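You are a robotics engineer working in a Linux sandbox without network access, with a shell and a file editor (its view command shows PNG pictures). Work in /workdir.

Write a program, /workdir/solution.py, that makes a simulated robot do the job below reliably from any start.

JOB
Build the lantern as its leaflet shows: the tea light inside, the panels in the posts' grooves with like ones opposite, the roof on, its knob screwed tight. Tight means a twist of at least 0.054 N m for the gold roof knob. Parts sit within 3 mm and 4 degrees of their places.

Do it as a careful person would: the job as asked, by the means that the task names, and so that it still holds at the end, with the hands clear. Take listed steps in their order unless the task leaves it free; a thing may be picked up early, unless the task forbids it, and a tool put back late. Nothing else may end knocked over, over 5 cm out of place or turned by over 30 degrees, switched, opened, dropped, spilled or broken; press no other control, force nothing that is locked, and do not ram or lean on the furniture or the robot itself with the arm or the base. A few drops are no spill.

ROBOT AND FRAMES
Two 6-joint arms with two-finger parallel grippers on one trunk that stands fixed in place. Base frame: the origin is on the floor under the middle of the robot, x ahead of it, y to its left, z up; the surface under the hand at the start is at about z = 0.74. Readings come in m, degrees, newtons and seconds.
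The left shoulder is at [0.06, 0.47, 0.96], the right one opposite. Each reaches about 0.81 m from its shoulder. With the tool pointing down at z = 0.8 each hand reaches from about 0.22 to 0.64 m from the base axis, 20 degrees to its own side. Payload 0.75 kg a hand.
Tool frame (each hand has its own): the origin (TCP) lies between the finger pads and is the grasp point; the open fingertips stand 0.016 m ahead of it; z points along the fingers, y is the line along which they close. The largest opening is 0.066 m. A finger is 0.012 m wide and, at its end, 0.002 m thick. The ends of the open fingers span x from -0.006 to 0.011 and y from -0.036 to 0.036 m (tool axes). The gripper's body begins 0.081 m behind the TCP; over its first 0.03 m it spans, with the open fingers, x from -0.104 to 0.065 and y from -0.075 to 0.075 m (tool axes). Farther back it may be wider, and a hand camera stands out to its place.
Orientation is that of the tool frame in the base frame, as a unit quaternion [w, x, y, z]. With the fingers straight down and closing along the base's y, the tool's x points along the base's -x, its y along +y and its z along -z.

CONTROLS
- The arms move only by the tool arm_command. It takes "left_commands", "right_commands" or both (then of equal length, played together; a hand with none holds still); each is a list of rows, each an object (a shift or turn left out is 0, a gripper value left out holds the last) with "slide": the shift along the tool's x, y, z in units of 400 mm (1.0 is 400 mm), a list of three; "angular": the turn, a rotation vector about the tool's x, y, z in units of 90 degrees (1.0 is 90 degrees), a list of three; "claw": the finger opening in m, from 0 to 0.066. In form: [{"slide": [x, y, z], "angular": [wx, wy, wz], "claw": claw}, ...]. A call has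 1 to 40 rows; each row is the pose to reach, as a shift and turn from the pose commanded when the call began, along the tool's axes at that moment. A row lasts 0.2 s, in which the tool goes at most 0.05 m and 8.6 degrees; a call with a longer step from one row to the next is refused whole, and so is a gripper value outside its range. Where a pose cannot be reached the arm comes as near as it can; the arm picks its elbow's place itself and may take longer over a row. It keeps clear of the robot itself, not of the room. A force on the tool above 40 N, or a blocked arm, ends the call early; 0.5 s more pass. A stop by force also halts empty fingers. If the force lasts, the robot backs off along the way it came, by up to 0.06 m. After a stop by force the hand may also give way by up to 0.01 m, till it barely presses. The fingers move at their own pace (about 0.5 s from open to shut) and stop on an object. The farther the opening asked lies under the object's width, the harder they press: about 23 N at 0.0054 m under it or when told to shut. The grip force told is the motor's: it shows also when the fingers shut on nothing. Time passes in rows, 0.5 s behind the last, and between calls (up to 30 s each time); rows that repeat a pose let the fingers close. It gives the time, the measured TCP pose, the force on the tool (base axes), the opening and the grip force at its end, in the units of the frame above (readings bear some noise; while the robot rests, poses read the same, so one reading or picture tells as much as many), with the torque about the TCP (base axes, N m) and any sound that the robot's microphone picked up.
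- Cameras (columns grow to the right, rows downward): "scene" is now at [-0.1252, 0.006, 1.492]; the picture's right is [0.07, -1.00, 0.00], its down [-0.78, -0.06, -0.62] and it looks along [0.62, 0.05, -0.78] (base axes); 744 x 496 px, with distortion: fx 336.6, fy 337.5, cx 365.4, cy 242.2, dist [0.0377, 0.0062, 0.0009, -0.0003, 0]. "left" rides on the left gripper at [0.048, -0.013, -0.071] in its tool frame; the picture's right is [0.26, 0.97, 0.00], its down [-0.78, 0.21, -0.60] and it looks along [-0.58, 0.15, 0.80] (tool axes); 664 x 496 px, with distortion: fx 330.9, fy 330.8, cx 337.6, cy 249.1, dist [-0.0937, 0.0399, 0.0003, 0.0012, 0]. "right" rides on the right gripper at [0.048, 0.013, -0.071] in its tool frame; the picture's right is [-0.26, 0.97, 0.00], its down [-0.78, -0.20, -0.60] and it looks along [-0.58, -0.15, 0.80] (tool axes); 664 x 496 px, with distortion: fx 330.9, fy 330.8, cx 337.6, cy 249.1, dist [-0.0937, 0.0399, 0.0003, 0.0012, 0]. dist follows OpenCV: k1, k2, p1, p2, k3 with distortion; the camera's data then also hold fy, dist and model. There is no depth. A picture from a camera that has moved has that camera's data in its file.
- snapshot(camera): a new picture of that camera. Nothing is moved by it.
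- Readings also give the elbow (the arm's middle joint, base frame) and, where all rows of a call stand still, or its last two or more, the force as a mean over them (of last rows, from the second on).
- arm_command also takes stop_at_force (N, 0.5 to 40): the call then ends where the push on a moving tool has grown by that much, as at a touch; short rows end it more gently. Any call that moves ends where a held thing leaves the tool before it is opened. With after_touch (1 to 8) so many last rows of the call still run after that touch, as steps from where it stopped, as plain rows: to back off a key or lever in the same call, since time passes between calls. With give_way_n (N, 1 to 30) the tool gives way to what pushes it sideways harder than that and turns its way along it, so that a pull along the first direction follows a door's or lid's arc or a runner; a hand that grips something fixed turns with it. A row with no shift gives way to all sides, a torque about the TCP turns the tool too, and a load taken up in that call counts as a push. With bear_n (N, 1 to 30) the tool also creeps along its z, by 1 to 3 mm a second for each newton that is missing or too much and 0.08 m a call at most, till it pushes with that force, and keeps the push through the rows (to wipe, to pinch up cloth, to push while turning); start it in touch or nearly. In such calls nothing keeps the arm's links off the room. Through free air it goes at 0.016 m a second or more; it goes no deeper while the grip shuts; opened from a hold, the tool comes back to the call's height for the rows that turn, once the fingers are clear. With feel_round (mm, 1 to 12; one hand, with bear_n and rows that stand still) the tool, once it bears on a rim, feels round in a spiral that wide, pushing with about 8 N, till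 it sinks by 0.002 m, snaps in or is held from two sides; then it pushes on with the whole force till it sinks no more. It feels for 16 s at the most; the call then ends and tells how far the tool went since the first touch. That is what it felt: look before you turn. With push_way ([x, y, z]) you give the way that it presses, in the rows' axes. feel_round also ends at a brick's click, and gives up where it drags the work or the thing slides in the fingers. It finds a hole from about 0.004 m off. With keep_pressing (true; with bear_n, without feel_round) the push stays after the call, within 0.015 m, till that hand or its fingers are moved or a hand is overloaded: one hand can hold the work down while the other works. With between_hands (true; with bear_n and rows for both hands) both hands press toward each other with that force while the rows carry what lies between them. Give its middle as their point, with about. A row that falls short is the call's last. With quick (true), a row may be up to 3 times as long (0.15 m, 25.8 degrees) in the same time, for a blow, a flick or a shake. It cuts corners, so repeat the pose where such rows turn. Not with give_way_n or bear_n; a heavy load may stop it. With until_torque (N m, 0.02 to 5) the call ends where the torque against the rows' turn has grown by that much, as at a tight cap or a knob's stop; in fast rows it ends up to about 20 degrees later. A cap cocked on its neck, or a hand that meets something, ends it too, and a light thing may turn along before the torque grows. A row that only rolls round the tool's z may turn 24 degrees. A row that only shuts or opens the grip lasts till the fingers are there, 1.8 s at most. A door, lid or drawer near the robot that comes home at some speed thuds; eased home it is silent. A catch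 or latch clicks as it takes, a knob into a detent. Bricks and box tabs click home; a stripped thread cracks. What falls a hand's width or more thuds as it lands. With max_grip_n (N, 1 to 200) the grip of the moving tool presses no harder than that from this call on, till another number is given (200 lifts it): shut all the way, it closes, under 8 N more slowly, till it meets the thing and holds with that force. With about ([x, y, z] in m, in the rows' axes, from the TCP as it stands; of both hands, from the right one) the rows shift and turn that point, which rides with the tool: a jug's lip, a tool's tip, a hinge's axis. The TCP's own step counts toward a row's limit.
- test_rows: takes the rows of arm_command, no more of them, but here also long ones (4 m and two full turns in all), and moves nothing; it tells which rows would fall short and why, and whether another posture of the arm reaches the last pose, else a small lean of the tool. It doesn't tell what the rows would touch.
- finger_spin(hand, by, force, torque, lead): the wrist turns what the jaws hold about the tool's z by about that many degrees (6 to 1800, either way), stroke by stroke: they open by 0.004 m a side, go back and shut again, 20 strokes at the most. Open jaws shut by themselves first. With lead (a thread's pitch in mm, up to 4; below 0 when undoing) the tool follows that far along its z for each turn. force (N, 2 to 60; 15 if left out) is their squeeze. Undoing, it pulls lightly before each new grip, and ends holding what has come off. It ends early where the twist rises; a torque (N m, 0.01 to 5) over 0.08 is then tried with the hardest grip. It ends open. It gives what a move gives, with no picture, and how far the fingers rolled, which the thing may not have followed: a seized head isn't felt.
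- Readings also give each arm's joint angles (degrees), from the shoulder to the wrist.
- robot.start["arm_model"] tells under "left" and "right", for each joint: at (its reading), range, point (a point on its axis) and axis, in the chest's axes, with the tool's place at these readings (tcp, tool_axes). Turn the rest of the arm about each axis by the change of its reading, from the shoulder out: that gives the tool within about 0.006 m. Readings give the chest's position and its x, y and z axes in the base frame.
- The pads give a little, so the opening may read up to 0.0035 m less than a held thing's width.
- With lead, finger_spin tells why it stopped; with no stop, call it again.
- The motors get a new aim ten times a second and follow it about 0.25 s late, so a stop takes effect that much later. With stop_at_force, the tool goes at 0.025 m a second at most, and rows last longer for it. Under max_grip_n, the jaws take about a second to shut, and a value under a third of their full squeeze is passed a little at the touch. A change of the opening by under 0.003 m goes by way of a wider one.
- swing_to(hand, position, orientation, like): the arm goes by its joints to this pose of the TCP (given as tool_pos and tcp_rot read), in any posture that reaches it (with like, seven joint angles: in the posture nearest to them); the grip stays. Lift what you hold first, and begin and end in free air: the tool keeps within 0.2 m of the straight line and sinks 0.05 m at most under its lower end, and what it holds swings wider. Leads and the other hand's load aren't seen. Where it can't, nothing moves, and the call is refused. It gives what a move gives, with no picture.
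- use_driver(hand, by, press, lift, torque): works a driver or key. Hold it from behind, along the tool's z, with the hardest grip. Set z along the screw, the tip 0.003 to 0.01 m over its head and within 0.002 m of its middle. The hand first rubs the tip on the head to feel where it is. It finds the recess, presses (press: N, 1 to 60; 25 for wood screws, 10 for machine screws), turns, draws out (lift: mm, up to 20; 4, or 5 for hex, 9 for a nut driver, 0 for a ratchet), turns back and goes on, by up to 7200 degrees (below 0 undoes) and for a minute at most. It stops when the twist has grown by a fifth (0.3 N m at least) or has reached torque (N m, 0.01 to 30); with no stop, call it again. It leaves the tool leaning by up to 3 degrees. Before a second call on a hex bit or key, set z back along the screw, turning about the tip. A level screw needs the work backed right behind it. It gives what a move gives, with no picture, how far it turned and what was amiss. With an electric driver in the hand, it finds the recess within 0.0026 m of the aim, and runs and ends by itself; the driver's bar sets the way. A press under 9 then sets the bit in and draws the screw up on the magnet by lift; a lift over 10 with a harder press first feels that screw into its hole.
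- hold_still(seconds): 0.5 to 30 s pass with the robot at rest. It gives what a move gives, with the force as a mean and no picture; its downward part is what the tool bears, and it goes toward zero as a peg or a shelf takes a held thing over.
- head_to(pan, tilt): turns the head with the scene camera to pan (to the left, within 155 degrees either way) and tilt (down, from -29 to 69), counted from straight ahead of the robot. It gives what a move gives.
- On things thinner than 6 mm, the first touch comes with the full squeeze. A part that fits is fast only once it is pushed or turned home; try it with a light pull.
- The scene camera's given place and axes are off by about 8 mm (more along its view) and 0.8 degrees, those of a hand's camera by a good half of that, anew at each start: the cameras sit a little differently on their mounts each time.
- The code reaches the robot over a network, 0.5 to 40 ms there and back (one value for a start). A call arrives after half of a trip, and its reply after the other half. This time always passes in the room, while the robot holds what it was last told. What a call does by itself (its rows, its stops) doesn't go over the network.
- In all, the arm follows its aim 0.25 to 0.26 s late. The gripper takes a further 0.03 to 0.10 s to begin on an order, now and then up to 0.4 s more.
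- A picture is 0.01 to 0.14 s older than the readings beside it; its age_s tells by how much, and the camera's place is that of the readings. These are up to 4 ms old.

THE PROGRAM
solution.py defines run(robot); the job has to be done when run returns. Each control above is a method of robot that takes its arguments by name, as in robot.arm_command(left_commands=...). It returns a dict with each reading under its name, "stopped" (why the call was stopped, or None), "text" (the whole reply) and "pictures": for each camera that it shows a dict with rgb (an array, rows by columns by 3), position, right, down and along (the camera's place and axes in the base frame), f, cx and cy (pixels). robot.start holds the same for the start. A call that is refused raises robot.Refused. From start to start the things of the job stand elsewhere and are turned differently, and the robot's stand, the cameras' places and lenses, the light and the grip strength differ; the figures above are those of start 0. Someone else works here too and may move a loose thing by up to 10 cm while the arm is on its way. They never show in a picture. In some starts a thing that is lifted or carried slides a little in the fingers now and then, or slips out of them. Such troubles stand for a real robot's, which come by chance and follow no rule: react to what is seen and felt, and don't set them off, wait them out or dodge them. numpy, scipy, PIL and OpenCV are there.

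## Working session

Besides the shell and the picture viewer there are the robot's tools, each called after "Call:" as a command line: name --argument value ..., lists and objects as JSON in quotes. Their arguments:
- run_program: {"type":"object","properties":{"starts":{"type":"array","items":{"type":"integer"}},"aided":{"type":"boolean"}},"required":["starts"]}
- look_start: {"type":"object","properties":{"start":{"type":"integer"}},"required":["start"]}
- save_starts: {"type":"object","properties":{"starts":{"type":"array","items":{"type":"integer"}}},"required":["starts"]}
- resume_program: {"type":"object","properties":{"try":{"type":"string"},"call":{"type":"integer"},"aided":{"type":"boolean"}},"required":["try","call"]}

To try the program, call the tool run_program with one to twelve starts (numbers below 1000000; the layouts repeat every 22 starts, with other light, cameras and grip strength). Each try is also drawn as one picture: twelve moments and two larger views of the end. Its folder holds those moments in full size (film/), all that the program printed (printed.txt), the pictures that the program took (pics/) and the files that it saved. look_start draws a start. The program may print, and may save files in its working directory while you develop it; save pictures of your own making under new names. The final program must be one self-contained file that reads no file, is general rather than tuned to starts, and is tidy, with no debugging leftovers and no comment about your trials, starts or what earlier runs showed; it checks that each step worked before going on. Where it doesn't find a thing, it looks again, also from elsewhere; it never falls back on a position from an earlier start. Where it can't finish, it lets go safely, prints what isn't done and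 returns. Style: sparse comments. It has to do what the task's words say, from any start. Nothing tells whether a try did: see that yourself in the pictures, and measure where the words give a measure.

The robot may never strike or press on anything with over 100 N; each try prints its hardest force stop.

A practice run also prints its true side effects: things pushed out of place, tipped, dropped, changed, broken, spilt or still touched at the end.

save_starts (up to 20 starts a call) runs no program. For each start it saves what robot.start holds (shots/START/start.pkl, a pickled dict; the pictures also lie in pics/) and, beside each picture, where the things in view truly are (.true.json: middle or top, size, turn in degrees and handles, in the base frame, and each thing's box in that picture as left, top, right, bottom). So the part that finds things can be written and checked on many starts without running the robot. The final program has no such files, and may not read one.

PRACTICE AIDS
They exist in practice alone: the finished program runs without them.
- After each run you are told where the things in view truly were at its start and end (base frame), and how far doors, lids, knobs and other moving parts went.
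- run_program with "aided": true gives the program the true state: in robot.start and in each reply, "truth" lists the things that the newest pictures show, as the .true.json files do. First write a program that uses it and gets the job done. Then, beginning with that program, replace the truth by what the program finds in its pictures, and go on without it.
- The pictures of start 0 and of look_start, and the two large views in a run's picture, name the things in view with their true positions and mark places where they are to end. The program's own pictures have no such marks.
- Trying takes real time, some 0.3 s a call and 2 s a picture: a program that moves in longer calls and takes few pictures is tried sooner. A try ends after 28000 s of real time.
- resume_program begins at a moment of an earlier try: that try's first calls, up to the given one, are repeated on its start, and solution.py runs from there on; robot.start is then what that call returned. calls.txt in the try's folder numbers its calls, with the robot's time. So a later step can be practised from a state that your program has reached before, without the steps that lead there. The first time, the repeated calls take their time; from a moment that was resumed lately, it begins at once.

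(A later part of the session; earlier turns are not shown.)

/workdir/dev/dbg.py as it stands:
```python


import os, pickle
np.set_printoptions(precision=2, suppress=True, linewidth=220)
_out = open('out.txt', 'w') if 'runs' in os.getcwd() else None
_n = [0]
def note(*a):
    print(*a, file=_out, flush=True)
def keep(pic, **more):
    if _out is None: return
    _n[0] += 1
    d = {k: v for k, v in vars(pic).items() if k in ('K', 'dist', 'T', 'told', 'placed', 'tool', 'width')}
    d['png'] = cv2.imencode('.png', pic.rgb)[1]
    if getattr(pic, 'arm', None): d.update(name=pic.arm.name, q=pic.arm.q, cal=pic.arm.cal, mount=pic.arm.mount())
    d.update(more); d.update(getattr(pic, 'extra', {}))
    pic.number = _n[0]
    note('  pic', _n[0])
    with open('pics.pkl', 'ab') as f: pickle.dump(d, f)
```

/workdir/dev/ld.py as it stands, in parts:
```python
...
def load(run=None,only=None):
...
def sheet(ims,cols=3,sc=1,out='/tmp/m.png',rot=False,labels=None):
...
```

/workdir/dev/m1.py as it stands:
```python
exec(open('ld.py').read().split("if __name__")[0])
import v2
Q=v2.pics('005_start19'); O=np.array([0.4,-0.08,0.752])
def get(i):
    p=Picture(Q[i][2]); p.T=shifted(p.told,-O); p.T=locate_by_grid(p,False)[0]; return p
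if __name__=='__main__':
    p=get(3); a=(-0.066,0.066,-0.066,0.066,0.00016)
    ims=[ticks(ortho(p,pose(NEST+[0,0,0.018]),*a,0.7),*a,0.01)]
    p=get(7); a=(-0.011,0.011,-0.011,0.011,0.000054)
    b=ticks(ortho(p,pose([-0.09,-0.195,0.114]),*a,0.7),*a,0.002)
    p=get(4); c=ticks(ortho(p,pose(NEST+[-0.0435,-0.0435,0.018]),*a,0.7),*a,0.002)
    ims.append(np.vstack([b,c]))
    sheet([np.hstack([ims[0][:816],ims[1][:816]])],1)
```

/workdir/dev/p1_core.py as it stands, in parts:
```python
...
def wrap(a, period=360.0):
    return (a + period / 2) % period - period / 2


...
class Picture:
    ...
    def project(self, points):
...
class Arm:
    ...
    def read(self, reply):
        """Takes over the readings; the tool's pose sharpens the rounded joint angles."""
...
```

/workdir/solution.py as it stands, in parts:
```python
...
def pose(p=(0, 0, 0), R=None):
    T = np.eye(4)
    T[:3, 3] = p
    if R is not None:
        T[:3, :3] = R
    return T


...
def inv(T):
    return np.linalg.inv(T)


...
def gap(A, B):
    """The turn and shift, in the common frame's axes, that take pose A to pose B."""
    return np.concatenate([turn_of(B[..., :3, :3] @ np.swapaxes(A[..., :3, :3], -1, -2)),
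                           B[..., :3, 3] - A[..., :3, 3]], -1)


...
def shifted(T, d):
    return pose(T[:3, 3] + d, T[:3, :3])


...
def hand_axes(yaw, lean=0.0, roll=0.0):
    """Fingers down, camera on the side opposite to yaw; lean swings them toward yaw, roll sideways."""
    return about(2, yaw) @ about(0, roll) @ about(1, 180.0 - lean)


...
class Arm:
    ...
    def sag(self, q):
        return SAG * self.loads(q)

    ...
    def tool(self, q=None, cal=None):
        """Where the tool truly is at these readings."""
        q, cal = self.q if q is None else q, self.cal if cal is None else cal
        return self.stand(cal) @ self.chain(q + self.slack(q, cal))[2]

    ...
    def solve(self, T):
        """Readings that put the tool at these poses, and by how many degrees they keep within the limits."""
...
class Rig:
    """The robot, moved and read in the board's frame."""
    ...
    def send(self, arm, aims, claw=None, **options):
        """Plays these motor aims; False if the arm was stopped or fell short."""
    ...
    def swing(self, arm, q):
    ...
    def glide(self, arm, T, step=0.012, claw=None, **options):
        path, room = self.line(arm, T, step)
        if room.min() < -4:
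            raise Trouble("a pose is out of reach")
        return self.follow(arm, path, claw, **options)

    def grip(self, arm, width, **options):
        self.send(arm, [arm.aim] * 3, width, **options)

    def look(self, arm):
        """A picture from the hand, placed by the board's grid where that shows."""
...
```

View /tmp/m.png

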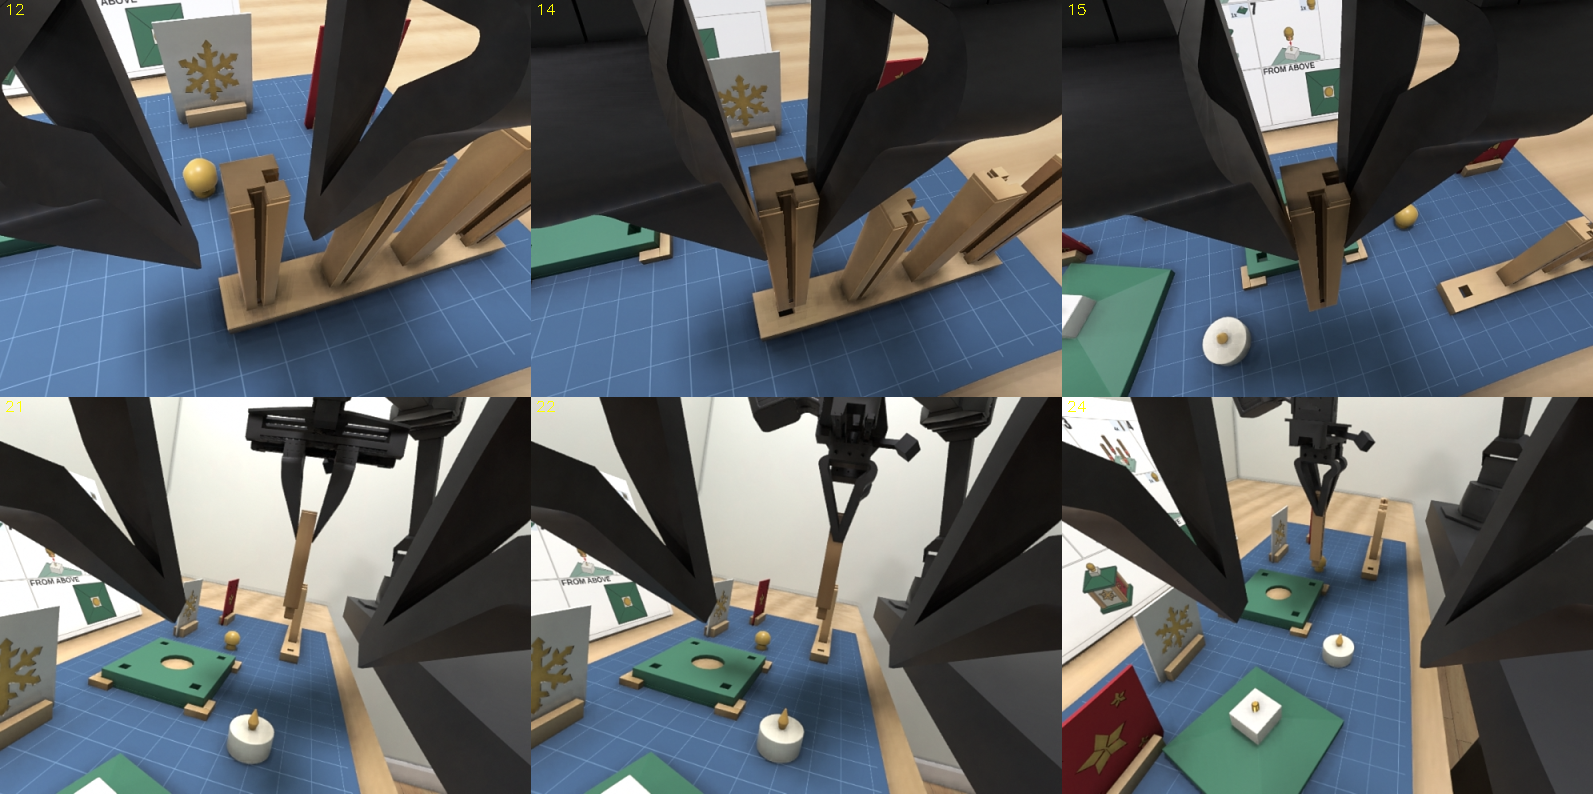

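```bash
cd /workdir/dev; cat > ex.py <<'EOF'


U6 = np.array([57.3] * 3 + [1e3] * 3)
class Ex:
    def __init__(s, robot, arms=('left', 'right')):
        s.robot = robot; s.rig = rig = Rig(robot); s.L, s.R = rig.left, rig.right
        s.b = b = np.array([t for t in robot.start['truth'] if t['name'] == 'blue project board'][0]['centre']); b[2] = 0.752
        s.truth = robot.start['truth']
        for a in rig.arms: a.told_stand = pose(-b)
        for a, o in ((s.L, s.R), (s.R, s.L)):
            if a.name not in arms: continue
            s.park(o); g = -a.sign
            for p, yaw, lean in (([-0.07, g * 0.06, 0.2], -g * 30, 0), ([-0.05, g * 0.15, 0.2], -g * 90, 0), ([-0.0, g * 0.15, 0.2], -g * 170, -10), ([-0.05, g * 0.15, 0.2], g * 30, -20), ([0.0, g * 0.12, 0.2], g * 100, -35)):
                s.sw(a, p, hand_axes(yaw, lean)); rig.look(a)
    def where(s, name, k=0):
        t = [t for t in s.truth if name in t['name']][k]; return np.array(t['centre']) - s.b, t['yaw']
    def tell(s, cam, *names):
        r = s.robot.snapshot(camera=cam)
        for t in r['truth']:
            if any(n in t['name'] for n in names): note('   truth', t['name'], (np.array(t['centre']) - s.b) * 1e3, t['yaw'], t['tilt'], (np.array(t['foot_top_z']) - 0.752) * 1e3)
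    def park(s, a): s.rig.swing(a, a.solve(pose([0.3 - s.b[0], -a.sign * 0.42 - s.b[1], 0.26], hand_axes(0)))[0])
    def sw(s, a, p, R):
        q, room = a.solve(pose(p, R)); note('swing', q, room); s.rig.swing(a, q)
    def gl(s, a, p, R, fix=1, **k):
        T = pose(p, R); s.rig.glide(a, T, **k); note('glide', np.array(p) * 1e3, gap(T, a.tool()) * U6, 'F', a.force, s.snd())
        for _ in range(fix):
            s.rig.glide(a, T); note('   fix', gap(T, a.tool()) * U6)
    def snd(s): return [l for l in s.rig.reply['text'].split('\n') if any(w in l.lower() for w in ('sound', 'click', 'thud', 'heard', 'stop', 'left the', 'slip'))]
    def push(s, a, T0, d, n, **k):
        """command the straight way from T0 by d, whatever the tool does"""
        path, room = a.solve(np.array([shifted(T0, np.array(d) * (i + 1) / n) for i in range(n)]))
        aims = path - a.sag(path) + (a.aim - a.solve(T0)[0] + a.sag(a.solve(T0)[0]))
        s.rig.send(a, aims, **k); T = shifted(T0, d); note('push', T[:3, 3] * 1e3, 'at', a.tool()[:3, 3] * 1e3, 'rot', gap(T, a.tool())[:3] * 57.3, 'F', a.force, 'w', a.width, s.snd()); return T
EOF
cat > e6.py <<'EOF'


def run(robot):
    e = Ex(robot); rig, L, Rr = e.rig, e.L, e.R
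    P = np.array([-0.09, -0.145, 0.1]); R = hand_axes(0, 0)
    e.sw(Rr, P + [0, 0, 0.08], R); rig.grip(Rr, 0.03)
    e.gl(Rr, P + [0, 0, 0.04], R); rig.look(Rr)
    e.gl(Rr, P, R, step=0.006); rig.look(Rr)
    rig.grip(Rr, 0.0); rig.look(Rr)
    H = inv(Rr.tool()) @ pose([-0.09, -0.145, 0.001])
    e.gl(Rr, P + [0, 0, 0.05], R, step=0.006, fix=0)
    def at(z): return pose([0.04 - 0.042, -0.042, z]) @ inv(H)
    T = at(0.05); e.gl(Rr, T[:3, 3], T[:3, :3], fix=0); rig.look(Rr)
    e.sw(L, [-0.03, 0.12, 0.12], hand_axes(-90, 30))
    T = at(0.023); e.gl(Rr, T[:3, 3], T[:3, :3], step=0.004); rig.look(Rr); e.gl(Rr, T[:3, 3], T[:3, :3], fix=0); rig.look(L); e.tell('left', 'post', 'base')
    T = at(0.012); e.gl(Rr, T[:3, 3], T[:3, :3], step=0.002, fix=0); rig.look(Rr); rig.look(L); e.tell('left', 'base')
    for k in range(8):
        T = e.push(Rr, T, [0, 0, -0.005 if k < 4 else -0.01], 3)
    note(rig.reply['text'])
    rig.look(Rr); rig.look(L); e.tell('left', 'post', 'base')
    T = e.push(Rr, T, [0, 0, 0.05], 6)
    for k in range(5):
        T = e.push(Rr, T, [0, 0, 0.01], 3); e.tell('left', 'base')
    rig.look(L); e.tell('left', 'post', 'base')
EOF
cat > mk.sh <<'EOF'
#!/bin/bash
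cd /workdir/dev; cat p[0-9]*.py dbg.py "$@" > ../solution.py
EOF
chmod +x mk.sh; ./mk.sh ex.py e6.py
```

```text
(no output)
```

Call:
run_program --starts '[19]' --aided true

```text
start 19: the program ran to its end; ended at 66 s after 70 calls; force stops 0; side effects: lantern post0 is still touched; picture: runs/010_start19/film.png
truly, at the start (base frame, m): battery tea light middle [0.328, 0.004, 0.771], turned -46.0 degrees; grooved corner post middle [0.31, -0.225, 0.809], turned 0.0 degrees; grooved corner post middle [0.31, -0.275, 0.809], turned 0.0 degrees; grooved corner post middle [0.31, -0.325, 0.809], turned 90.0 degrees; grooved corner post middle [0.31, -0.375, 0.809], turned -90.0 degrees; white snowflake panel middle [0.499, 0.07, 0.8], turned -90.0 degrees; red star panel middle [0.459, -0.35, 0.8], turned -90.0 degrees; white snowflake panel middle [0.499, -0.23, 0.8], turned -90.0 degrees; red star panel middle [0.459, 0.19, 0.8], turned -90.0 degrees; lantern roof middle [0.375, 0.13, 0.781], turned 162.0 degrees; gold roof knob middle [0.407, -0.205, 0.767], turned 93.0 degrees; lantern base middle [0.44, -0.08, 0.761], turned -90.0 degrees; blue project board middle [0.4, -0.08, 0.754], turned -90.0 degrees; address label middle [0.526, 0.36, 0.815], turned -90.0 degrees; lantern leaflet middle [0.726, -0.081, 0.873], turned -90.0 degrees; label feeder middle [0.566, 0.36, 0.777], turned -90.0 degrees
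truly, at the end (base frame, m): battery tea light middle [0.328, 0.004, 0.771], turned -46.0 degrees; grooved corner post middle [0.388, -0.126, 0.86], turned 0.0 degrees; grooved corner post middle [0.31, -0.275, 0.809], turned 0.0 degrees; grooved corner post middle [0.31, -0.325, 0.809], turned 90.0 degrees; grooved corner post middle [0.31, -0.375, 0.809], turned -90.0 degrees; white snowflake panel middle [0.499, 0.07, 0.8], turned -90.0 degrees; red star panel middle [0.459, -0.35, 0.8], turned -90.0 degrees; white snowflake panel middle [0.499, -0.23, 0.8], turned -90.0 degrees; red star panel middle [0.459, 0.19, 0.8], turned -90.0 degrees; lantern roof middle [0.375, 0.13, 0.781], turned 162.0 degrees; gold roof knob middle [0.407, -0.205, 0.767], turned 93.0 degrees; lantern base middle [0.44, -0.081, 0.761], turned -90.0 degrees; blue project board middle [0.4, -0.08, 0.754], turned -90.0 degrees; lantern leaflet middle [0.726, -0.081, 0.873], turned -90.0 degrees; address label middle [0.526, 0.36, 0.815], turned -90.0 degrees; label feeder middle [0.566, 0.36, 0.777], turned -90.0 degrees
truly, parts that move: red mailer right inner wall turns from 90 (shut) to 0 (open) degrees: 0 at the start, 0 to 0 on the way, 0 at the end; red mailer right wall top turns from 90 (shut) to 0 (open) degrees: 0 at the start, 0 to 0 on the way, 0 at the end; red mailer right front ear turns from 90 (shut) to 0 (open) degrees: -0 at the start, -0 to -0 on the way, -0 at the end; red mailer right outer wall turns from 90 (shut) to 0 (open) degrees: -0 at the start, -0 to -0 on the way, -0 at the end
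```

```bash
cd /workdir/runs; tail -n +33 $(ls -td */ | head -1)out.txt
```

```text
   fix [-0.18  0.21  0.07 -0.49 -0.95 -0.81]
look right miss [ 0.13  0.07  0.04 -0.39 -0.92  0.11]
  pic 11
glide [ -90. -145.  100.] [-0.17 -0.1   0.15 -0.17 -0.4  -0.47] F [1.3 0.7 2.6] []
   fix [-0.08  0.14  0.23 -0.35  0.2  -0.28]
look right miss [ 0.1  -0.02 -0.03 -0.2  -0.22  0.07]
  pic 12
look right miss [ 0.02 -0.04 -0.02 -0.09 -0.05  0.04]
  pic 13
glide [ -90. -145.  150.] [-0.19  0.05 -0.31 -0.56 -2.06 -1.47] F [ 0.2  0.1 -4.6] []
glide [ -2.15 -41.64 148.51] [ 0.05  0.11 -0.27 -2.3  -0.65  1.29] F [-5.6 -6.  -1.1] []
look right miss [-0.08 -0.04  0.06 -0.1   0.35 -0.41]
  pic 14
swing [ 48.12  27.89  92.78  27.75  39.33 -59.58] 27.32597198668985
glide [ -2.15 -41.64 121.51] [-0.34  0.38  0.27 -0.44 -2.06 -2.14] F [-0.6  1.1  2.9] []
   fix [-0.13 -0.29 -0.23  0.65  0.15 -0.85]
look right miss [-0.09  0.14 -0.    0.37  0.02 -0.32]
  pic 15
glide [ -2.15 -41.64 121.51] [ 0.12 -0.15 -0.23  0.75  0.33  1.11] F [ 1.9  2.2 -3.1] []
look left miss [-0.01 -0.06  0.11 -0.11  0.13 -0.05]
  pic 16
   truth grooved corner post [ -1. -41.  82.] 0.0 1 [ 25. 139.]
   truth grooved corner post [ -90. -195.   57.] 0.0 0 [  1. 114.]
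   truth grooved corner post [ -90. -245.   57.] 90.0 0 [  1. 114.]
   truth grooved corner post [ -90. -295.   57.] -90.0 0 [  1. 114.]
   truth lantern base [40.  0.  9.] -90.0 0 [ 0. 18.]
glide [ -2.15 -41.64 110.51] [ 0.49 -0.07  0.12  0.68  0.03  4.38] F [-2.9 -2.7 10.2] []
look right miss [ 0.02 -0.01 -0.    0.34  0.53  0.82]
  pic 17
look left miss [-0.04 -0.01  0.03 -0.13  0.06  0.2 ]
  pic 18
   truth lantern base [40.  0.  9.] -90.0 0 [ 0. 18.]
push [ -2.15 -41.64 105.51] at [ -0.35 -40.7  114.86] rot [ 0.73 -0.34  0.11] F [-0.6 -0.8 15. ] w 0.0154 []
push [ -2.15 -41.64 100.51] at [  1.34 -39.89 114.47] rot [ 1.06 -0.78  0.11] F [ 1.6  0.  20.1] w 0.0152 []
push [ -2.15 -41.64  95.51] at [ -0.26 -40.88 102.25] rot [ 0.47 -0.21  0.15] F [ 0.4 -0.3 14.8] w 0.0152 []
push [ -2.15 -41.64  90.51] at [  1.27 -40.53 101.97] rot [ 0.84 -0.59  0.1 ] F [ 1.7 -0.9 21.8] w 0.0152 []
push [ -2.15 -41.64  80.51] at [  3.26 -39.69 100.47] rot [ 1.32 -1.2   0.05] F [ 0.2 -2.9 26.8] w 0.0156 []
push [ -2.15 -41.64  70.51] at [  4.21 -40.62  92.16] rot [ 1.32 -1.35  0.14] F [-3.6 -5.5 26.4] w 0.0155 []
push [ -2.15 -41.64  60.51] at [  5.47 -40.58  82.98] rot [ 1.33 -1.46  0.18] F [-3.2 -7.3 26. ] w 0.0152 []
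push [ -2.15 -41.64  50.51] at [  7.12 -40.31  77.88] rot [ 1.67 -1.85  0.2 ] F [-4.3 -8.1 27.8] w 0.0151 []
time_s: 57.8
left_tool_pos: [0.3683, 0.039, 0.8772]
left_tcp_rot: [0.191, 0.678, 0.691, -0.164]
left_ft_force: [-1.7, 2.4, 1.9]
left_ft_torque: [0.03, 0.03, -0.04]
left_gripper_width: 0.066
left_grip_force: 0.0
left_joint angles: [48.1, 26.9, 0.0, 92.9, 27.3, 39.5, -58.9]
left_elbow: [0.1843, 0.3308, 1.2019]
right_tool_pos: [0.4065, -0.1204, 0.8317]
right_tcp_rot: [0.009, 0.044, 0.999, 0.023]
right_ft_force: [-4.3, -8.1, 27.8]
right_ft_torque: [-0.53, 0.38, 0.11]
right_gripper_width: 0.0151
right_grip_force: 33.2
right_joint angles: [44.8, 34.5, 0.0, 83.8, 1.3, 59.1, 49.2]
right_elbow: [0.2173, -0.317, 1.1732]
right joints allow a turn about the tool's z of: [120.0, -220.0]
chest position: [-0.0006, 0.0002, 0.96]
chest axes: [[1.0, 0.0, 0.0005], [0.0, 1.0, 0.0001], [-0.0005, -0.0001, 1.0]]
head pan, tilt: [0.6, 48.4]
look right miss [-0.1   0.04 -0.08 -0.21  0.21  0.01]
  pic 19
look left miss [-0.   -0.05 -0.02 -0.44 -0.22 -0.02]
  pic 20
   truth grooved corner post [  0. -40.  62.] 0.0 3 [  4. 119.]
   truth grooved corner post [ -90. -195.   57.] 0.0 0 [  1. 114.]
   truth grooved corner post [ -90. -245.   57.] 90.0 0 [  1. 114.]
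   truth grooved corner post [ -90. -295.   57.] -90.0 0 [  1. 114.]
   truth lantern base [40.  1.  9.] -90.0 0 [ 0. 18.]
push [ -2.15 -41.64 100.51] at [ -3.16 -44.5   80.68] rot [-0.68  1.04 -0.12] F [ 2.8  4.1 -9.7] w 0.0152 []
push [ -2.15 -41.64 110.51] at [ -4.76 -44.81  84.37] rot [-1.2   1.66 -0.1 ] F [ 5.2  5.7 -9.8] w 0.0155 []
   truth lantern base [39. -1. 13.] -90.0 3 [ 1. 25.]
push [ -2.15 -41.64 120.51] at [ -6.67 -46.13  94.58] rot [-1.87  2.28 -0.08] F [ 0.2  0.4 -5.2] w 0.0151 []
   truth lantern base [40. -1.  9.] -90.0 0 [ 0. 18.]
push [ -2.15 -41.64 130.51] at [ -6.24 -45.76 104.46] rot [-1.86  2.28 -0.09] F [-0.3  0.5 -3.3] w 0.015 []
   truth lantern base [40. -1.  9.] -90.0 0 [ 0. 18.]
push [ -2.15 -41.64 140.51] at [ -6.09 -45.86 114.65] rot [-1.91  2.3  -0.05] F [ 1.3  0.9 -4.3] w 0.015 []
   truth lantern base [40. -1.  9.] -90.0 0 [ 0. 18.]
push [ -2.15 -41.64 150.51] at [ -5.49 -45.51 123.34] rot [-1.9   2.22 -0.05] F [ 0.1 -0.5 -4.2] w 0.015 []
   truth lantern base [40. -1.  9.] -90.0 0 [ 0. 18.]
look left miss [ 0.01  0.02  0.07  0.38  0.2  -0.14]
  pic 21
   truth grooved corner post [-12. -46. 108.] 0.0 8 [ 51. 165.]
   truth grooved corner post [ -90. -195.   57.] 0.0 0 [  1. 114.]
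   truth grooved corner post [ -90. -245.   57.] 90.0 0 [  1. 114.]
   truth grooved corner post [ -90. -295.   57.] -90.0 0 [  1. 114.]
   truth lantern base [40. -1.  9.] -90.0 0 [ 0. 18.]
```

```bash
cd /workdir/dev; cat > t.py <<'EOF'
exec(open('ld.py').read().split("if __name__")[0])
P=load('010')
ims=[]
for i in (15,17,19,16,18,20):
    p=P[i]; c=p.project([0.04-0.042,-0.042,0.03]).astype(int)
    ims.append(p.rgb[max(c[1]-60,0):c[1]+60,c[0]-65:c[0]+65])
sheet(ims,3,4,rot=True)
EOF
python3 t.py; cat ../runs/010*/calls.txt | tail -32 | cut -c1-200
```

```text
39 44.9 s snapshot
40 45.9 s arm_command
41 45.9 s snapshot
42 46.1 s snapshot
43 48.0 s arm_command
44 48.1 s snapshot
45 48.4 s snapshot
46 48.6 s snapshot
47 49.8 s arm_command
48 50.9 s arm_command
49 52.1 s arm_command
50 53.2 s arm_command
51 54.4 s arm_command
52 55.5 s arm_command
53 56.7 s arm_command
54 57.8 s arm_command
55 57.9 s snapshot
56 58.1 s snapshot
57 58.3 s snapshot
58 60.1 s arm_command
59 61.2 s arm_command
60 61.3 s snapshot
61 62.4 s arm_command
62 62.5 s snapshot
63 63.6 s arm_command
64 63.7 s snapshot
65 64.8 s arm_command
66 64.9 s snapshot
67 66.0 s arm_command
68 66.1 s snapshot
69 66.1 s snapshot
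70 66.4 s snapshot
```

View /tmp/m.png

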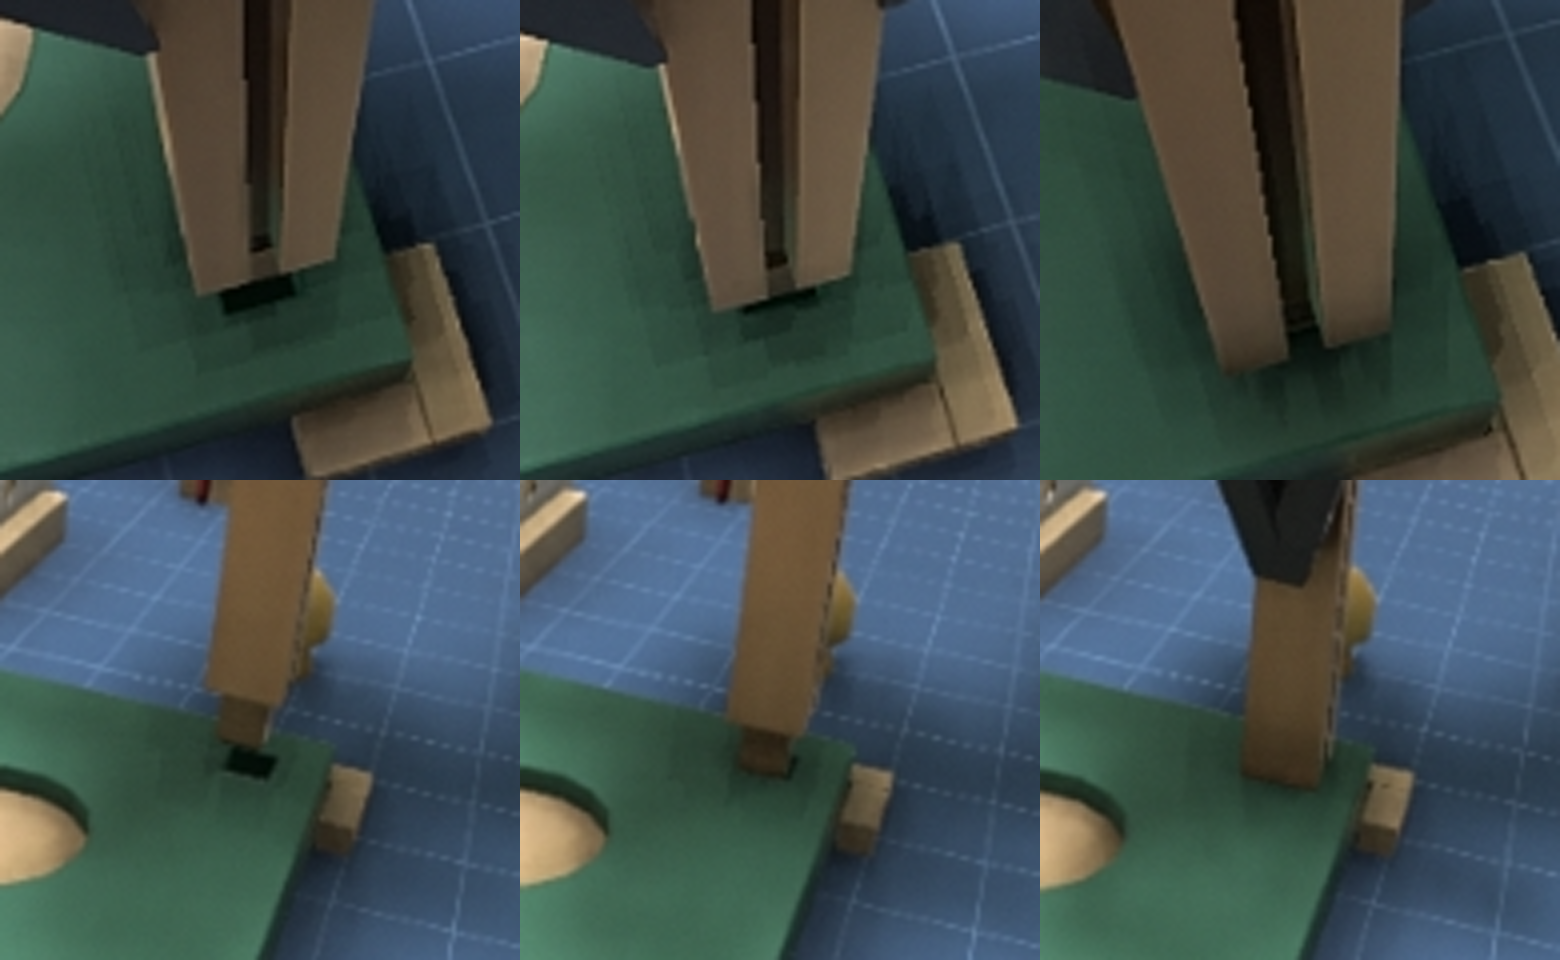

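```bash
cd /workdir/dev; cat > t.py <<'EOF'
exec(open('m1.py').read().split("\nif __name__")[0])
ims=[]
for i in (20,21,22,24,25,26,27,28):
    ims.append(Picture(Q[i][2]))
sheet(ims,4,0.62,rot=True,labels=list(map(str,(20,21,22,24,25,26,27,28))))
EOF
python3 t.py
```

```text
(no output)
```

View /tmp/m.png

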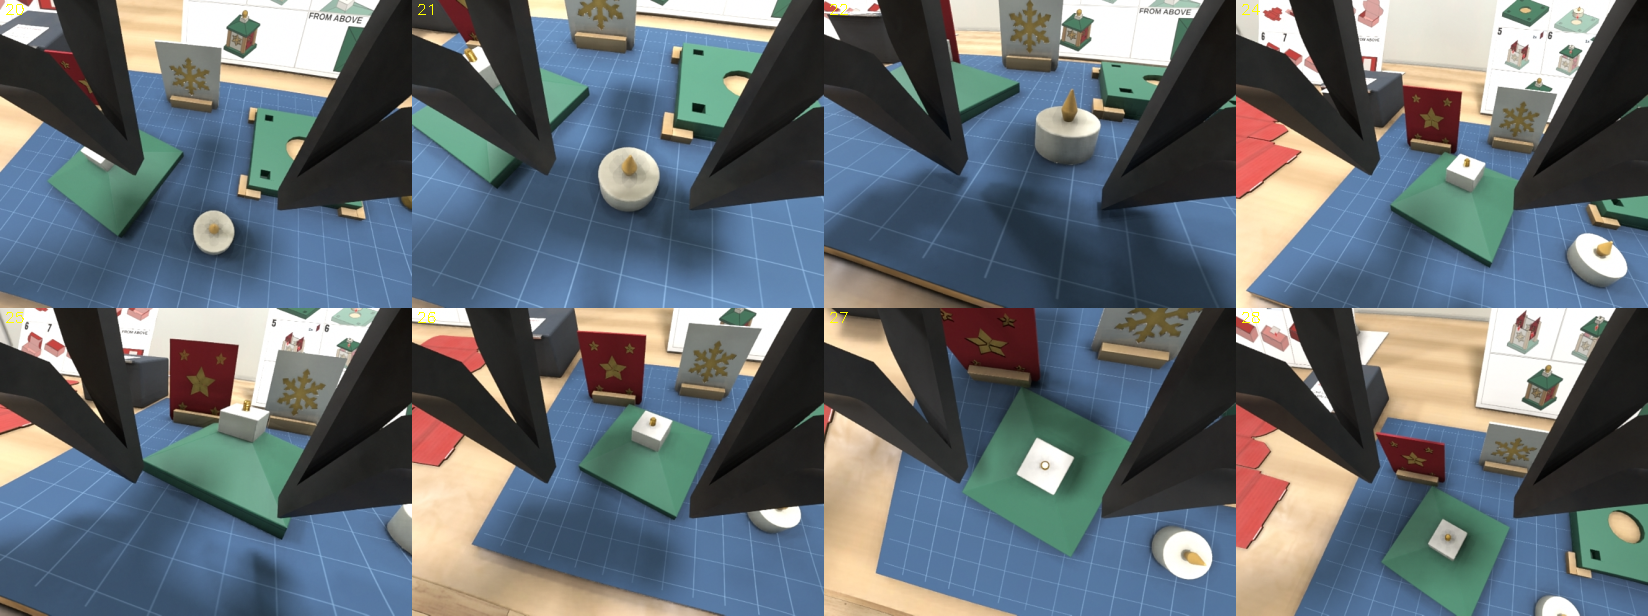

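```bash
cd /workdir/dev; cat > e7.py <<'EOF'


def run(robot):
    e = Ex(robot); rig, L, Rr = e.rig, e.L, e.R
    def fetch(a, P, R, w, up=0.06):
        P = np.array(P)
        e.sw(a, P + [0, 0, 0.13], R); rig.grip(a, w)
        e.gl(a, P + [0, 0, up], R); rig.look(a)
        e.gl(a, P, R, step=0.006); rig.look(a)
        rig.grip(a, 0.0); note('width', a.width, rig.reply[a.name + '_grip_force']); rig.look(a)
        T = a.tool()
        e.gl(a, P + [0, 0, 0.04], R, step=0.006, fix=0)
        e.gl(a, [P[0], P[1], 0.22], R, step=0.03, fix=0)
        return T
    def back(a, T, w):
        P, R = T[:3, 3], T[:3, :3]
        e.gl(a, [P[0], P[1], 0.22], R, step=0.03, fix=0)
        e.gl(a, P + [0, 0, 0.025], R); rig.look(a); e.gl(a, P + [0, 0, 0.022], R, fix=0)
        e.gl(a, P - [0, 0, 0.002], R, step=0.004, fix=0); rig.look(a)
        rig.grip(a, w); e.gl(a, [P[0], P[1], 0.22], R, fix=0); rig.look(a)
    M = np.array([-0.06, 0.0, 0.0])
    # post
    T = fetch(Rr, [-0.09, -0.145, 0.1], hand_axes(0), 0.03)
    e.gl(Rr, M + [0, 0, 0.26], hand_axes(0), fix=0, step=0.03)
    e.sw(L, M + [0, 0.12, 0.15], hand_axes(-90, 55))
    e.gl(L, M + [0, -0.01, 0.155], hand_axes(-90, 55), fix=0); rig.look(L)
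    e.gl(Rr, M + [0, 0, 0.26], hand_axes(45), fix=0, step=0.03); rig.look(L)
    e.gl(Rr, M + [0, 0, 0.26], hand_axes(90), fix=0, step=0.03); rig.look(L)
    e.gl(L, M + [0, 0, 0.14], hand_axes(-90, 85), fix=0); rig.look(L)
    e.gl(L, M + [0, 0.12, 0.14], hand_axes(-90, 85), fix=0)
    back(Rr, T, 0.03)
    # knob
    P, _ = e.where('knob'); P[2] = 0.02
    T = fetch(Rr, P, hand_axes(90), 0.045, 0.08)
    e.gl(Rr, M + [0, 0, 0.22], hand_axes(0), fix=0, step=0.03); rig.look(Rr)
    e.gl(L, M + [0, 0.03, 0.155], hand_axes(-90, 85), fix=0); rig.look(L)
    e.gl(L, M + [0, 0.0, 0.155], hand_axes(-90, 100), fix=0); rig.look(L)
    e.gl(L, M + [0, 0.12, 0.14], hand_axes(-90, 85), fix=0)
    back(Rr, T, 0.045)
    # panel
    T = fetch(Rr, [0.099, -0.15, 0.088], hand_axes(90), 0.02)
    e.gl(Rr, M + [0, -0.02, 0.25], hand_axes(0), fix=0, step=0.03); rig.look(Rr)
    e.gl(L, M + [0, 0.02, 0.17], hand_axes(-90, 55), fix=0); rig.look(L)
    e.gl(Rr, M + [0, -0.04, 0.25], hand_axes(90), fix=0, step=0.03)
    e.gl(L, M + [0, 0.0, 0.16], hand_axes(-90, 55), fix=0); rig.look(L)
    e.gl(Rr, M + [0, -0.04, 0.25], hand_axes(70), fix=0, step=0.03); rig.look(L)
    e.gl(L, M + [0, 0.14, 0.2], hand_axes(-90, 55), fix=0)
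    back(Rr, T, 0.02)
    # roof
    e.park(Rr)
    P, yaw = e.where('roof'); P[2] = 0.05; R = hand_axes(wrap(yaw + 45, 90) - 45)
    T = fetch(L, P, R, 0.06, 0.08)
    e.gl(L, M + [0, 0.03, 0.3], hand_axes(0), fix=0, step=0.03); rig.look(L)
    e.sw(Rr, M + [0, -0.15, 0.18], hand_axes(90, 80))
    e.gl(Rr, M + [0, -0.04, 0.17], hand_axes(90, 90), fix=0); rig.look(Rr)
    e.gl(Rr, M + [0, 0.0, 0.16], hand_axes(90, 105), fix=0); rig.look(Rr)
    e.gl(L, M + [0, 0.03, 0.3], hand_axes(-40), fix=0, step=0.03); rig.look(Rr)
    e.gl(Rr, M + [0, -0.15, 0.2], hand_axes(90, 80), fix=0)
    back(L, T, 0.06)
    e.park(L)
    # board
    R = hand_axes(0); P = np.array([-0.06, -0.17, 0.022])
    e.sw(Rr, P + [0, 0, 0.2], R); rig.grip(Rr, 0)
    e.gl(Rr, P + [0, 0, 0.06], R, fix=0)
    e.gl(Rr, P, R); T = pose(P, R)
    for k in range(4): T = e.push(Rr, T, [-0.01, 0, 0], 3); e.tell('right', 'board')
    e.gl(Rr, P + [0, 0, 0.01], R); e.gl(Rr, P + [0, 0, 0.2], R, fix=0)
EOF
./mk.sh ex.py e7.py
```

```text
(no output)
```

Call:
run_program --starts '[19]' --aided true

```text
start 19: the program crashed; ended at 174 s after 129 calls; force stops 0; side effects: lantern roof is still touched; picture: runs/011_start19/film.png
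truly, at the start (base frame, m): battery tea light middle [0.328, 0.004, 0.771], turned -46.0 degrees; grooved corner post middle [0.31, -0.225, 0.809], turned 0.0 degrees; grooved corner post middle [0.31, -0.275, 0.809], turned 0.0 degrees; grooved corner post middle [0.31, -0.325, 0.809], turned 90.0 degrees; grooved corner post middle [0.31, -0.375, 0.809], turned -90.0 degrees; white snowflake panel middle [0.499, 0.07, 0.8], turned -90.0 degrees; red star panel middle [0.459, -0.35, 0.8], turned -90.0 degrees; white snowflake panel middle [0.499, -0.23, 0.8], turned -90.0 degrees; red star panel middle [0.459, 0.19, 0.8], turned -90.0 degrees; lantern roof middle [0.375, 0.13, 0.781], turned 162.0 degrees; gold roof knob middle [0.407, -0.205, 0.767], turned 93.0 degrees; lantern base middle [0.44, -0.08, 0.761], turned -90.0 degrees; blue project board middle [0.4, -0.08, 0.754], turned -90.0 degrees; address label middle [0.526, 0.36, 0.815], turned -90.0 degrees; lantern leaflet middle [0.726, -0.081, 0.873], turned -90.0 degrees; label feeder middle [0.566, 0.36, 0.777], turned -90.0 degrees
truly, at the end (base frame, m): battery tea light middle [0.328, 0.004, 0.771], turned -46.0 degrees; grooved corner post middle [0.365, -0.232, 0.768], turned 180.0 degrees; grooved corner post middle [0.31, -0.275, 0.809], turned 0.0 degrees; grooved corner post middle [0.31, -0.325, 0.809], turned 90.0 degrees; grooved corner post middle [0.31, -0.375, 0.809], turned -90.0 degrees; white snowflake panel middle [0.499, 0.07, 0.8], turned -90.0 degrees; red star panel middle [0.459, -0.35, 0.8], turned -90.0 degrees; white snowflake panel middle [0.558, -0.23, 0.753], turned -91.0 degrees; red star panel middle [0.459, 0.19, 0.8], turned -90.0 degrees; lantern roof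 middle [0.376, 0.128, 0.952], turned 162.0 degrees; gold roof knob middle [0.406, -0.206, 0.767], turned 95.0 degrees; lantern base middle [0.44, -0.08, 0.761], turned -90.0 degrees; blue project board middle [0.4, -0.08, 0.754], turned -90.0 degrees; address label middle [0.526, 0.36, 0.815], turned -90.0 degrees; label feeder middle [0.566, 0.36, 0.777], turned -90.0 degrees; red mailer right inner wall middle [0.36, 0.422, 0.741], turned to 0.0 degrees (shut 90.0, open 0.0)
truly, parts that move: red mailer right inner wall turns from 90 (shut) to 0 (open) degrees: 0 at the start, 0 to 0 on the way, 0 at the end; red mailer right wall top turns from 90 (shut) to 0 (open) degrees: 0 at the start, 0 to 0 on the way, 0 at the end; red mailer right front ear turns from 90 (shut) to 0 (open) degrees: -0 at the start, -0 to -0 on the way, -0 at the end; red mailer right outer wall turns from 90 (shut) to 0 (open) degrees: -0 at the start, -0 to -0 on the way, -0 at the end
Traceback (most recent call last):
  File "solution.py", line 570, in run
    e.gl(L, M + [0, 0.03, 0.3], hand_axes(0), fix=0, step=0.03); rig.look(L)
    ~~~~^^^^^^^^^^^^^^^^^^^^^^^^^^^^^^^^^^^^^^^^^^^^^^^^^^^^^^^
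  File "solution.py", line 509, in gl
    T = pose(p, R); s.rig.glide(a, T, **k); note('glide', np.array(p) * 1e3, gap(T, a.tool()) * U6, 'F', a.force, s.snd())
                    ~~~~~~~~~~~^^^^^^^^^^^
  File "solution.py", line 445, in glide
    raise Trouble("a pose is out of reach")
<run_path>.Trouble: a pose is out of reach
```

```bash
cd /workdir/runs; tail -n +33 $(ls -td */ | head -1)out.txt | grep -v "fix\|^look" | tr '\n' ' ' | sed 's/glide/\nglide/g; s/push/\npush/g' | cut -c1-170
```

```text
  pic 11 
glide [ -90. -145.  100.] [-0.14  0.02  0.05 -0.78 -0.46  0.2 ] F [ 0.5 -0.2  3.1] []   pic 12 width 0.0152 33.1   pic 13 
glide [ -90. -145.  140.] [-0.23  0.02 -0.12 -0.29 -0.78 -0.07] F [ 0.7 -0.5 -4.6] [] 
glide [ -90. -145.  220.] [ 0.04  0.25  0.17 -1.56  1.37  0.46] F [ 0.8  0.4 -4. ] [] 
glide [-60.   0. 260.] [-0.16 -0.03 -0.05 -0.73 -1.25  0.66] F [-4.  -7.5 -3.5] [] swing [  44.89   20.78  111.64   82.2    33.97 -111.59] 21.97297529466212 
glide [-60. -10. 155.] [ 0.54 -0.32  1.08 13.98 11.52 -0.96] F [-4.5 24.3  0.4] []   pic 14 
glide [-60.   0. 260.] [ -1.73  -1.72  -4.3   23.43 -23.02   2.82] F [  4.4 -25.2   0. ] []   pic 15 
glide [-60.   0. 260.] [ -1.17  -1.8   -3.34  25.31 -19.12   0.57] F [ 10.2 -12.8   0.1] []   pic 16 
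glide [-60.   0. 140.] [ 0.14 -0.59  0.05 -0.09  0.79 -0.16] F [ 1.3 -2.4  2.6] []   pic 17 
glide [-60. 120. 140.] [ 0.13 -0.73 -0.25 -1.08  0.26 -0.76] F [ 4.6 -6.  -4.6] [] 
glide [ -88.63 -144.97  220.  ] [-0.    0.02 -0.18 -1.17  1.57 -0.04] F [3.9 4.8 0.2] [] 
glide [ -88.63 -144.97  125.  ] [-0.11  0.21  0.26 -0.2  -0.71 -1.4 ] F [-0.8  1.   2.6] []   pic 18 
glide [ -88.63 -144.97  122.  ] [-0.03 -0.04 -0.32  0.29 -0.5   0.59] F [ 5.   4.1 -2.2] [] 
glide [ -88.63 -144.97   98.  ] [ 1.27 -1.53  0.34  4.31  3.3  12.93] F [ 0.7 -3.7 24.6] []   pic 19 
glide [ -88.63 -144.97  220.  ] [-0.14 -0.23 -0.45  1.43 -1.17 -0.55] F [ 1.3  0.2 -3.4] []   pic 20 swing [ 36.84  20.26  92.76   1.36  66.93 -48.38] 47.73741436154873 
glide [   7. -125.  100.] [ 0.18  0.07  0.05 -1.04 -0.41  1.34] F [0.5 0.2 2.9] []   pic 21 
glide [   7. -125.   20.] [-0.25  0.24  0.11 -1.72  0.1   0.35] F [0.6 1.8 2.6] []   pic 22 width 0.0224 32.5   pic 23 
glide [   7. -125.   60.] [ 0.07  0.45 -0.48  0.2   0.25 -0.78] F [ 0.6 -0.6 -5. ] [] 
glide [   7. -125.  220.] [-0.04 -0.27  0.1  -0.12 -1.51  0.84] F [ 1.4  0.4 -3.3] [] 
glide [-60.   0. 220.] [ 0.19  0.31  0.03 -1.03 -0.21  1.22] F [-5.2 -6.6 -2.6] []   pic 24 
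glide [-60.  30. 155.] [-0.04  0.26  0.2  -0.45  0.28  0.02] F [-4.4  5.2  3.1] []   pic 25 
glide [-60.   0. 155.] [ 0.28 -0.21  0.19 -0.51  0.92 -0.96] F [-4.4  5.5  4.2] []   pic 26 
glide [-60. 120. 140.] [-0.09  0.33  0.25  0.77  0.35 -1.17] F [ 4.7 -4.1 -5.6] [] 
glide [   4.81 -126.69  220.  ] [-0.34 -0.2  -0.09  0.8  -0.29 -0.79] F [7.2 5.9 0.7] [] 
glide [   4.81 -126.69   42.8 ] [-0.07  0.06 -0.05 -0.34 -1.83 -0.1 ] F [0.8 0.9 2.3] []   pic 27 
glide [   4.81 -126.69   39.8 ] [-0.08  0.02 -0.3   0.24 -0.45  0.28] F [-0.1  1.1  2.8] [] 
glide [   4.81 -126.69   15.8 ] [ 0.16  0.29  0.14 -1.27 -0.46  1.47] F [ 0.  -1.   6.4] []   pic 28 
glide [   4.81 -126.69  220.  ] [-0.16 -0.25  0.15 -1.53 -1.74 -0.05] F [-0.2  0.7 -3.9] []   pic 29 swing [ 28.11  29.63  64.23   1.37  86.02 -57.11] 34.98439381901332 
glide [  99. -150.  148.] [ 0.36 -0.12  0.19 -0.    0.66  0.93] F [ 0.5 -0.3  2.6] []   pic 30 
glide [  99. -150.   88.] [-0.27 -0.01 -0.25 -0.47 -0.36 -1.51] F [0.7 0.9 3.6] []   pic 31 width 0.0013 33.2   pic 32 
glide [  99. -150.  128.] [-0.29  0.02 -0.66  1.14 -2.32 -0.9 ] F [ 0.  -0.3 -4.8] [] 
glide [  99. -150.  220.] [ 0.1  -0.19  0.04 -1.24  0.89 -0.47] F [ 0.7  0.  -3.8] [] 
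glide [-60. -20. 250.] [-0.34  0.02  0.09  0.42 -0.64 -0.48] F [ 2.1  0.7 -3.4] []   pic 33 
glide [-60.  20. 170.] [-0.11  0.57  0.92  4.99  2.21  0.32] F [-3.9 14.8  0.6] []   pic 34 
glide [-60. -40. 250.] [-0.02  0.35 -0.26 -0.05  0.18 -1.12] F [6.3 8.5 1.2] [] 
glide [-60.   0. 160.] [-0.09 -0.32 -0.2  -0.15  1.3   2.54] F [-4.3  6.6  1.8] []   pic 35 
glide [-60. -40. 250.] [ 0.24 -0.11  0.04  0.96  0.3   1.17] F [ 1.2  2.9 -1.2] []   pic 36 
glide [-60. 140. 200.] [-0.03 -0.46 -0.09 -0.37 -0.87 -0.25] F [ 5.8 -6.4 -3.1] [] 
glide [  99.75 -148.64  220.  ] [ 0.26  0.21 -0.06 -1.64 -0.19  2.01] F [-8.6 -3.9 -2.2] [] 
glide [  99.75 -148.64  115.82] [-0.18  0.05  0.52 -0.27 -0.07 -1.99] F [ 1.  -0.7  2.5] []   pic 37 
glide [  99.75 -148.64  112.82] [-0.06 -0.21  0.17  0.76 -0.   -1.  ] F [0.6 0.5 1.9] [] 
glide [  99.75 -148.64   88.82] [ 0.77 -1.66 -0.24  5.52 -0.47 16.4 ] F [ 2.1  0.  22.8] []   pic 38 
glide [  99.75 -148.64  220.  ] [-0.21 -0.06  0.29  0.4   0.01 -1.13] F [ 0.9  0.  -4.1] []   pic 39 swing [48.63 23.43 82.31 -3.02 73.11 32.83] 44.572416665704225 
glide [-25. 210. 130.] [-0.21 -0.1   0.29  0.23 -1.06  0.62] F [ 2.5 -2.   3.1] []   pic 40 
glide [-25. 210.  50.] [-0.1  -0.21  0.51 -0.55  0.88  0.12] F [ 1.8 -1.7  1.9] []   pic 41 width 0.0291 33.2   pic 42 
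glide [-25. 210.  90.] [ 0.32  0.22  0.08 -0.32  1.42 -0.77] F [-0.3  1.  -4.9] [] 
glide [-25. 210. 220.] [-0.08  0.29 -0.44 -0.93 -1.06 -0.33] F [-0.8  0.8 -4.7] [] 
```

```bash
cd /workdir/dev; python3 ld.py 011 3 0.8 14 15 16 17 25 26 34 35 36
```

```text
(no output)
```

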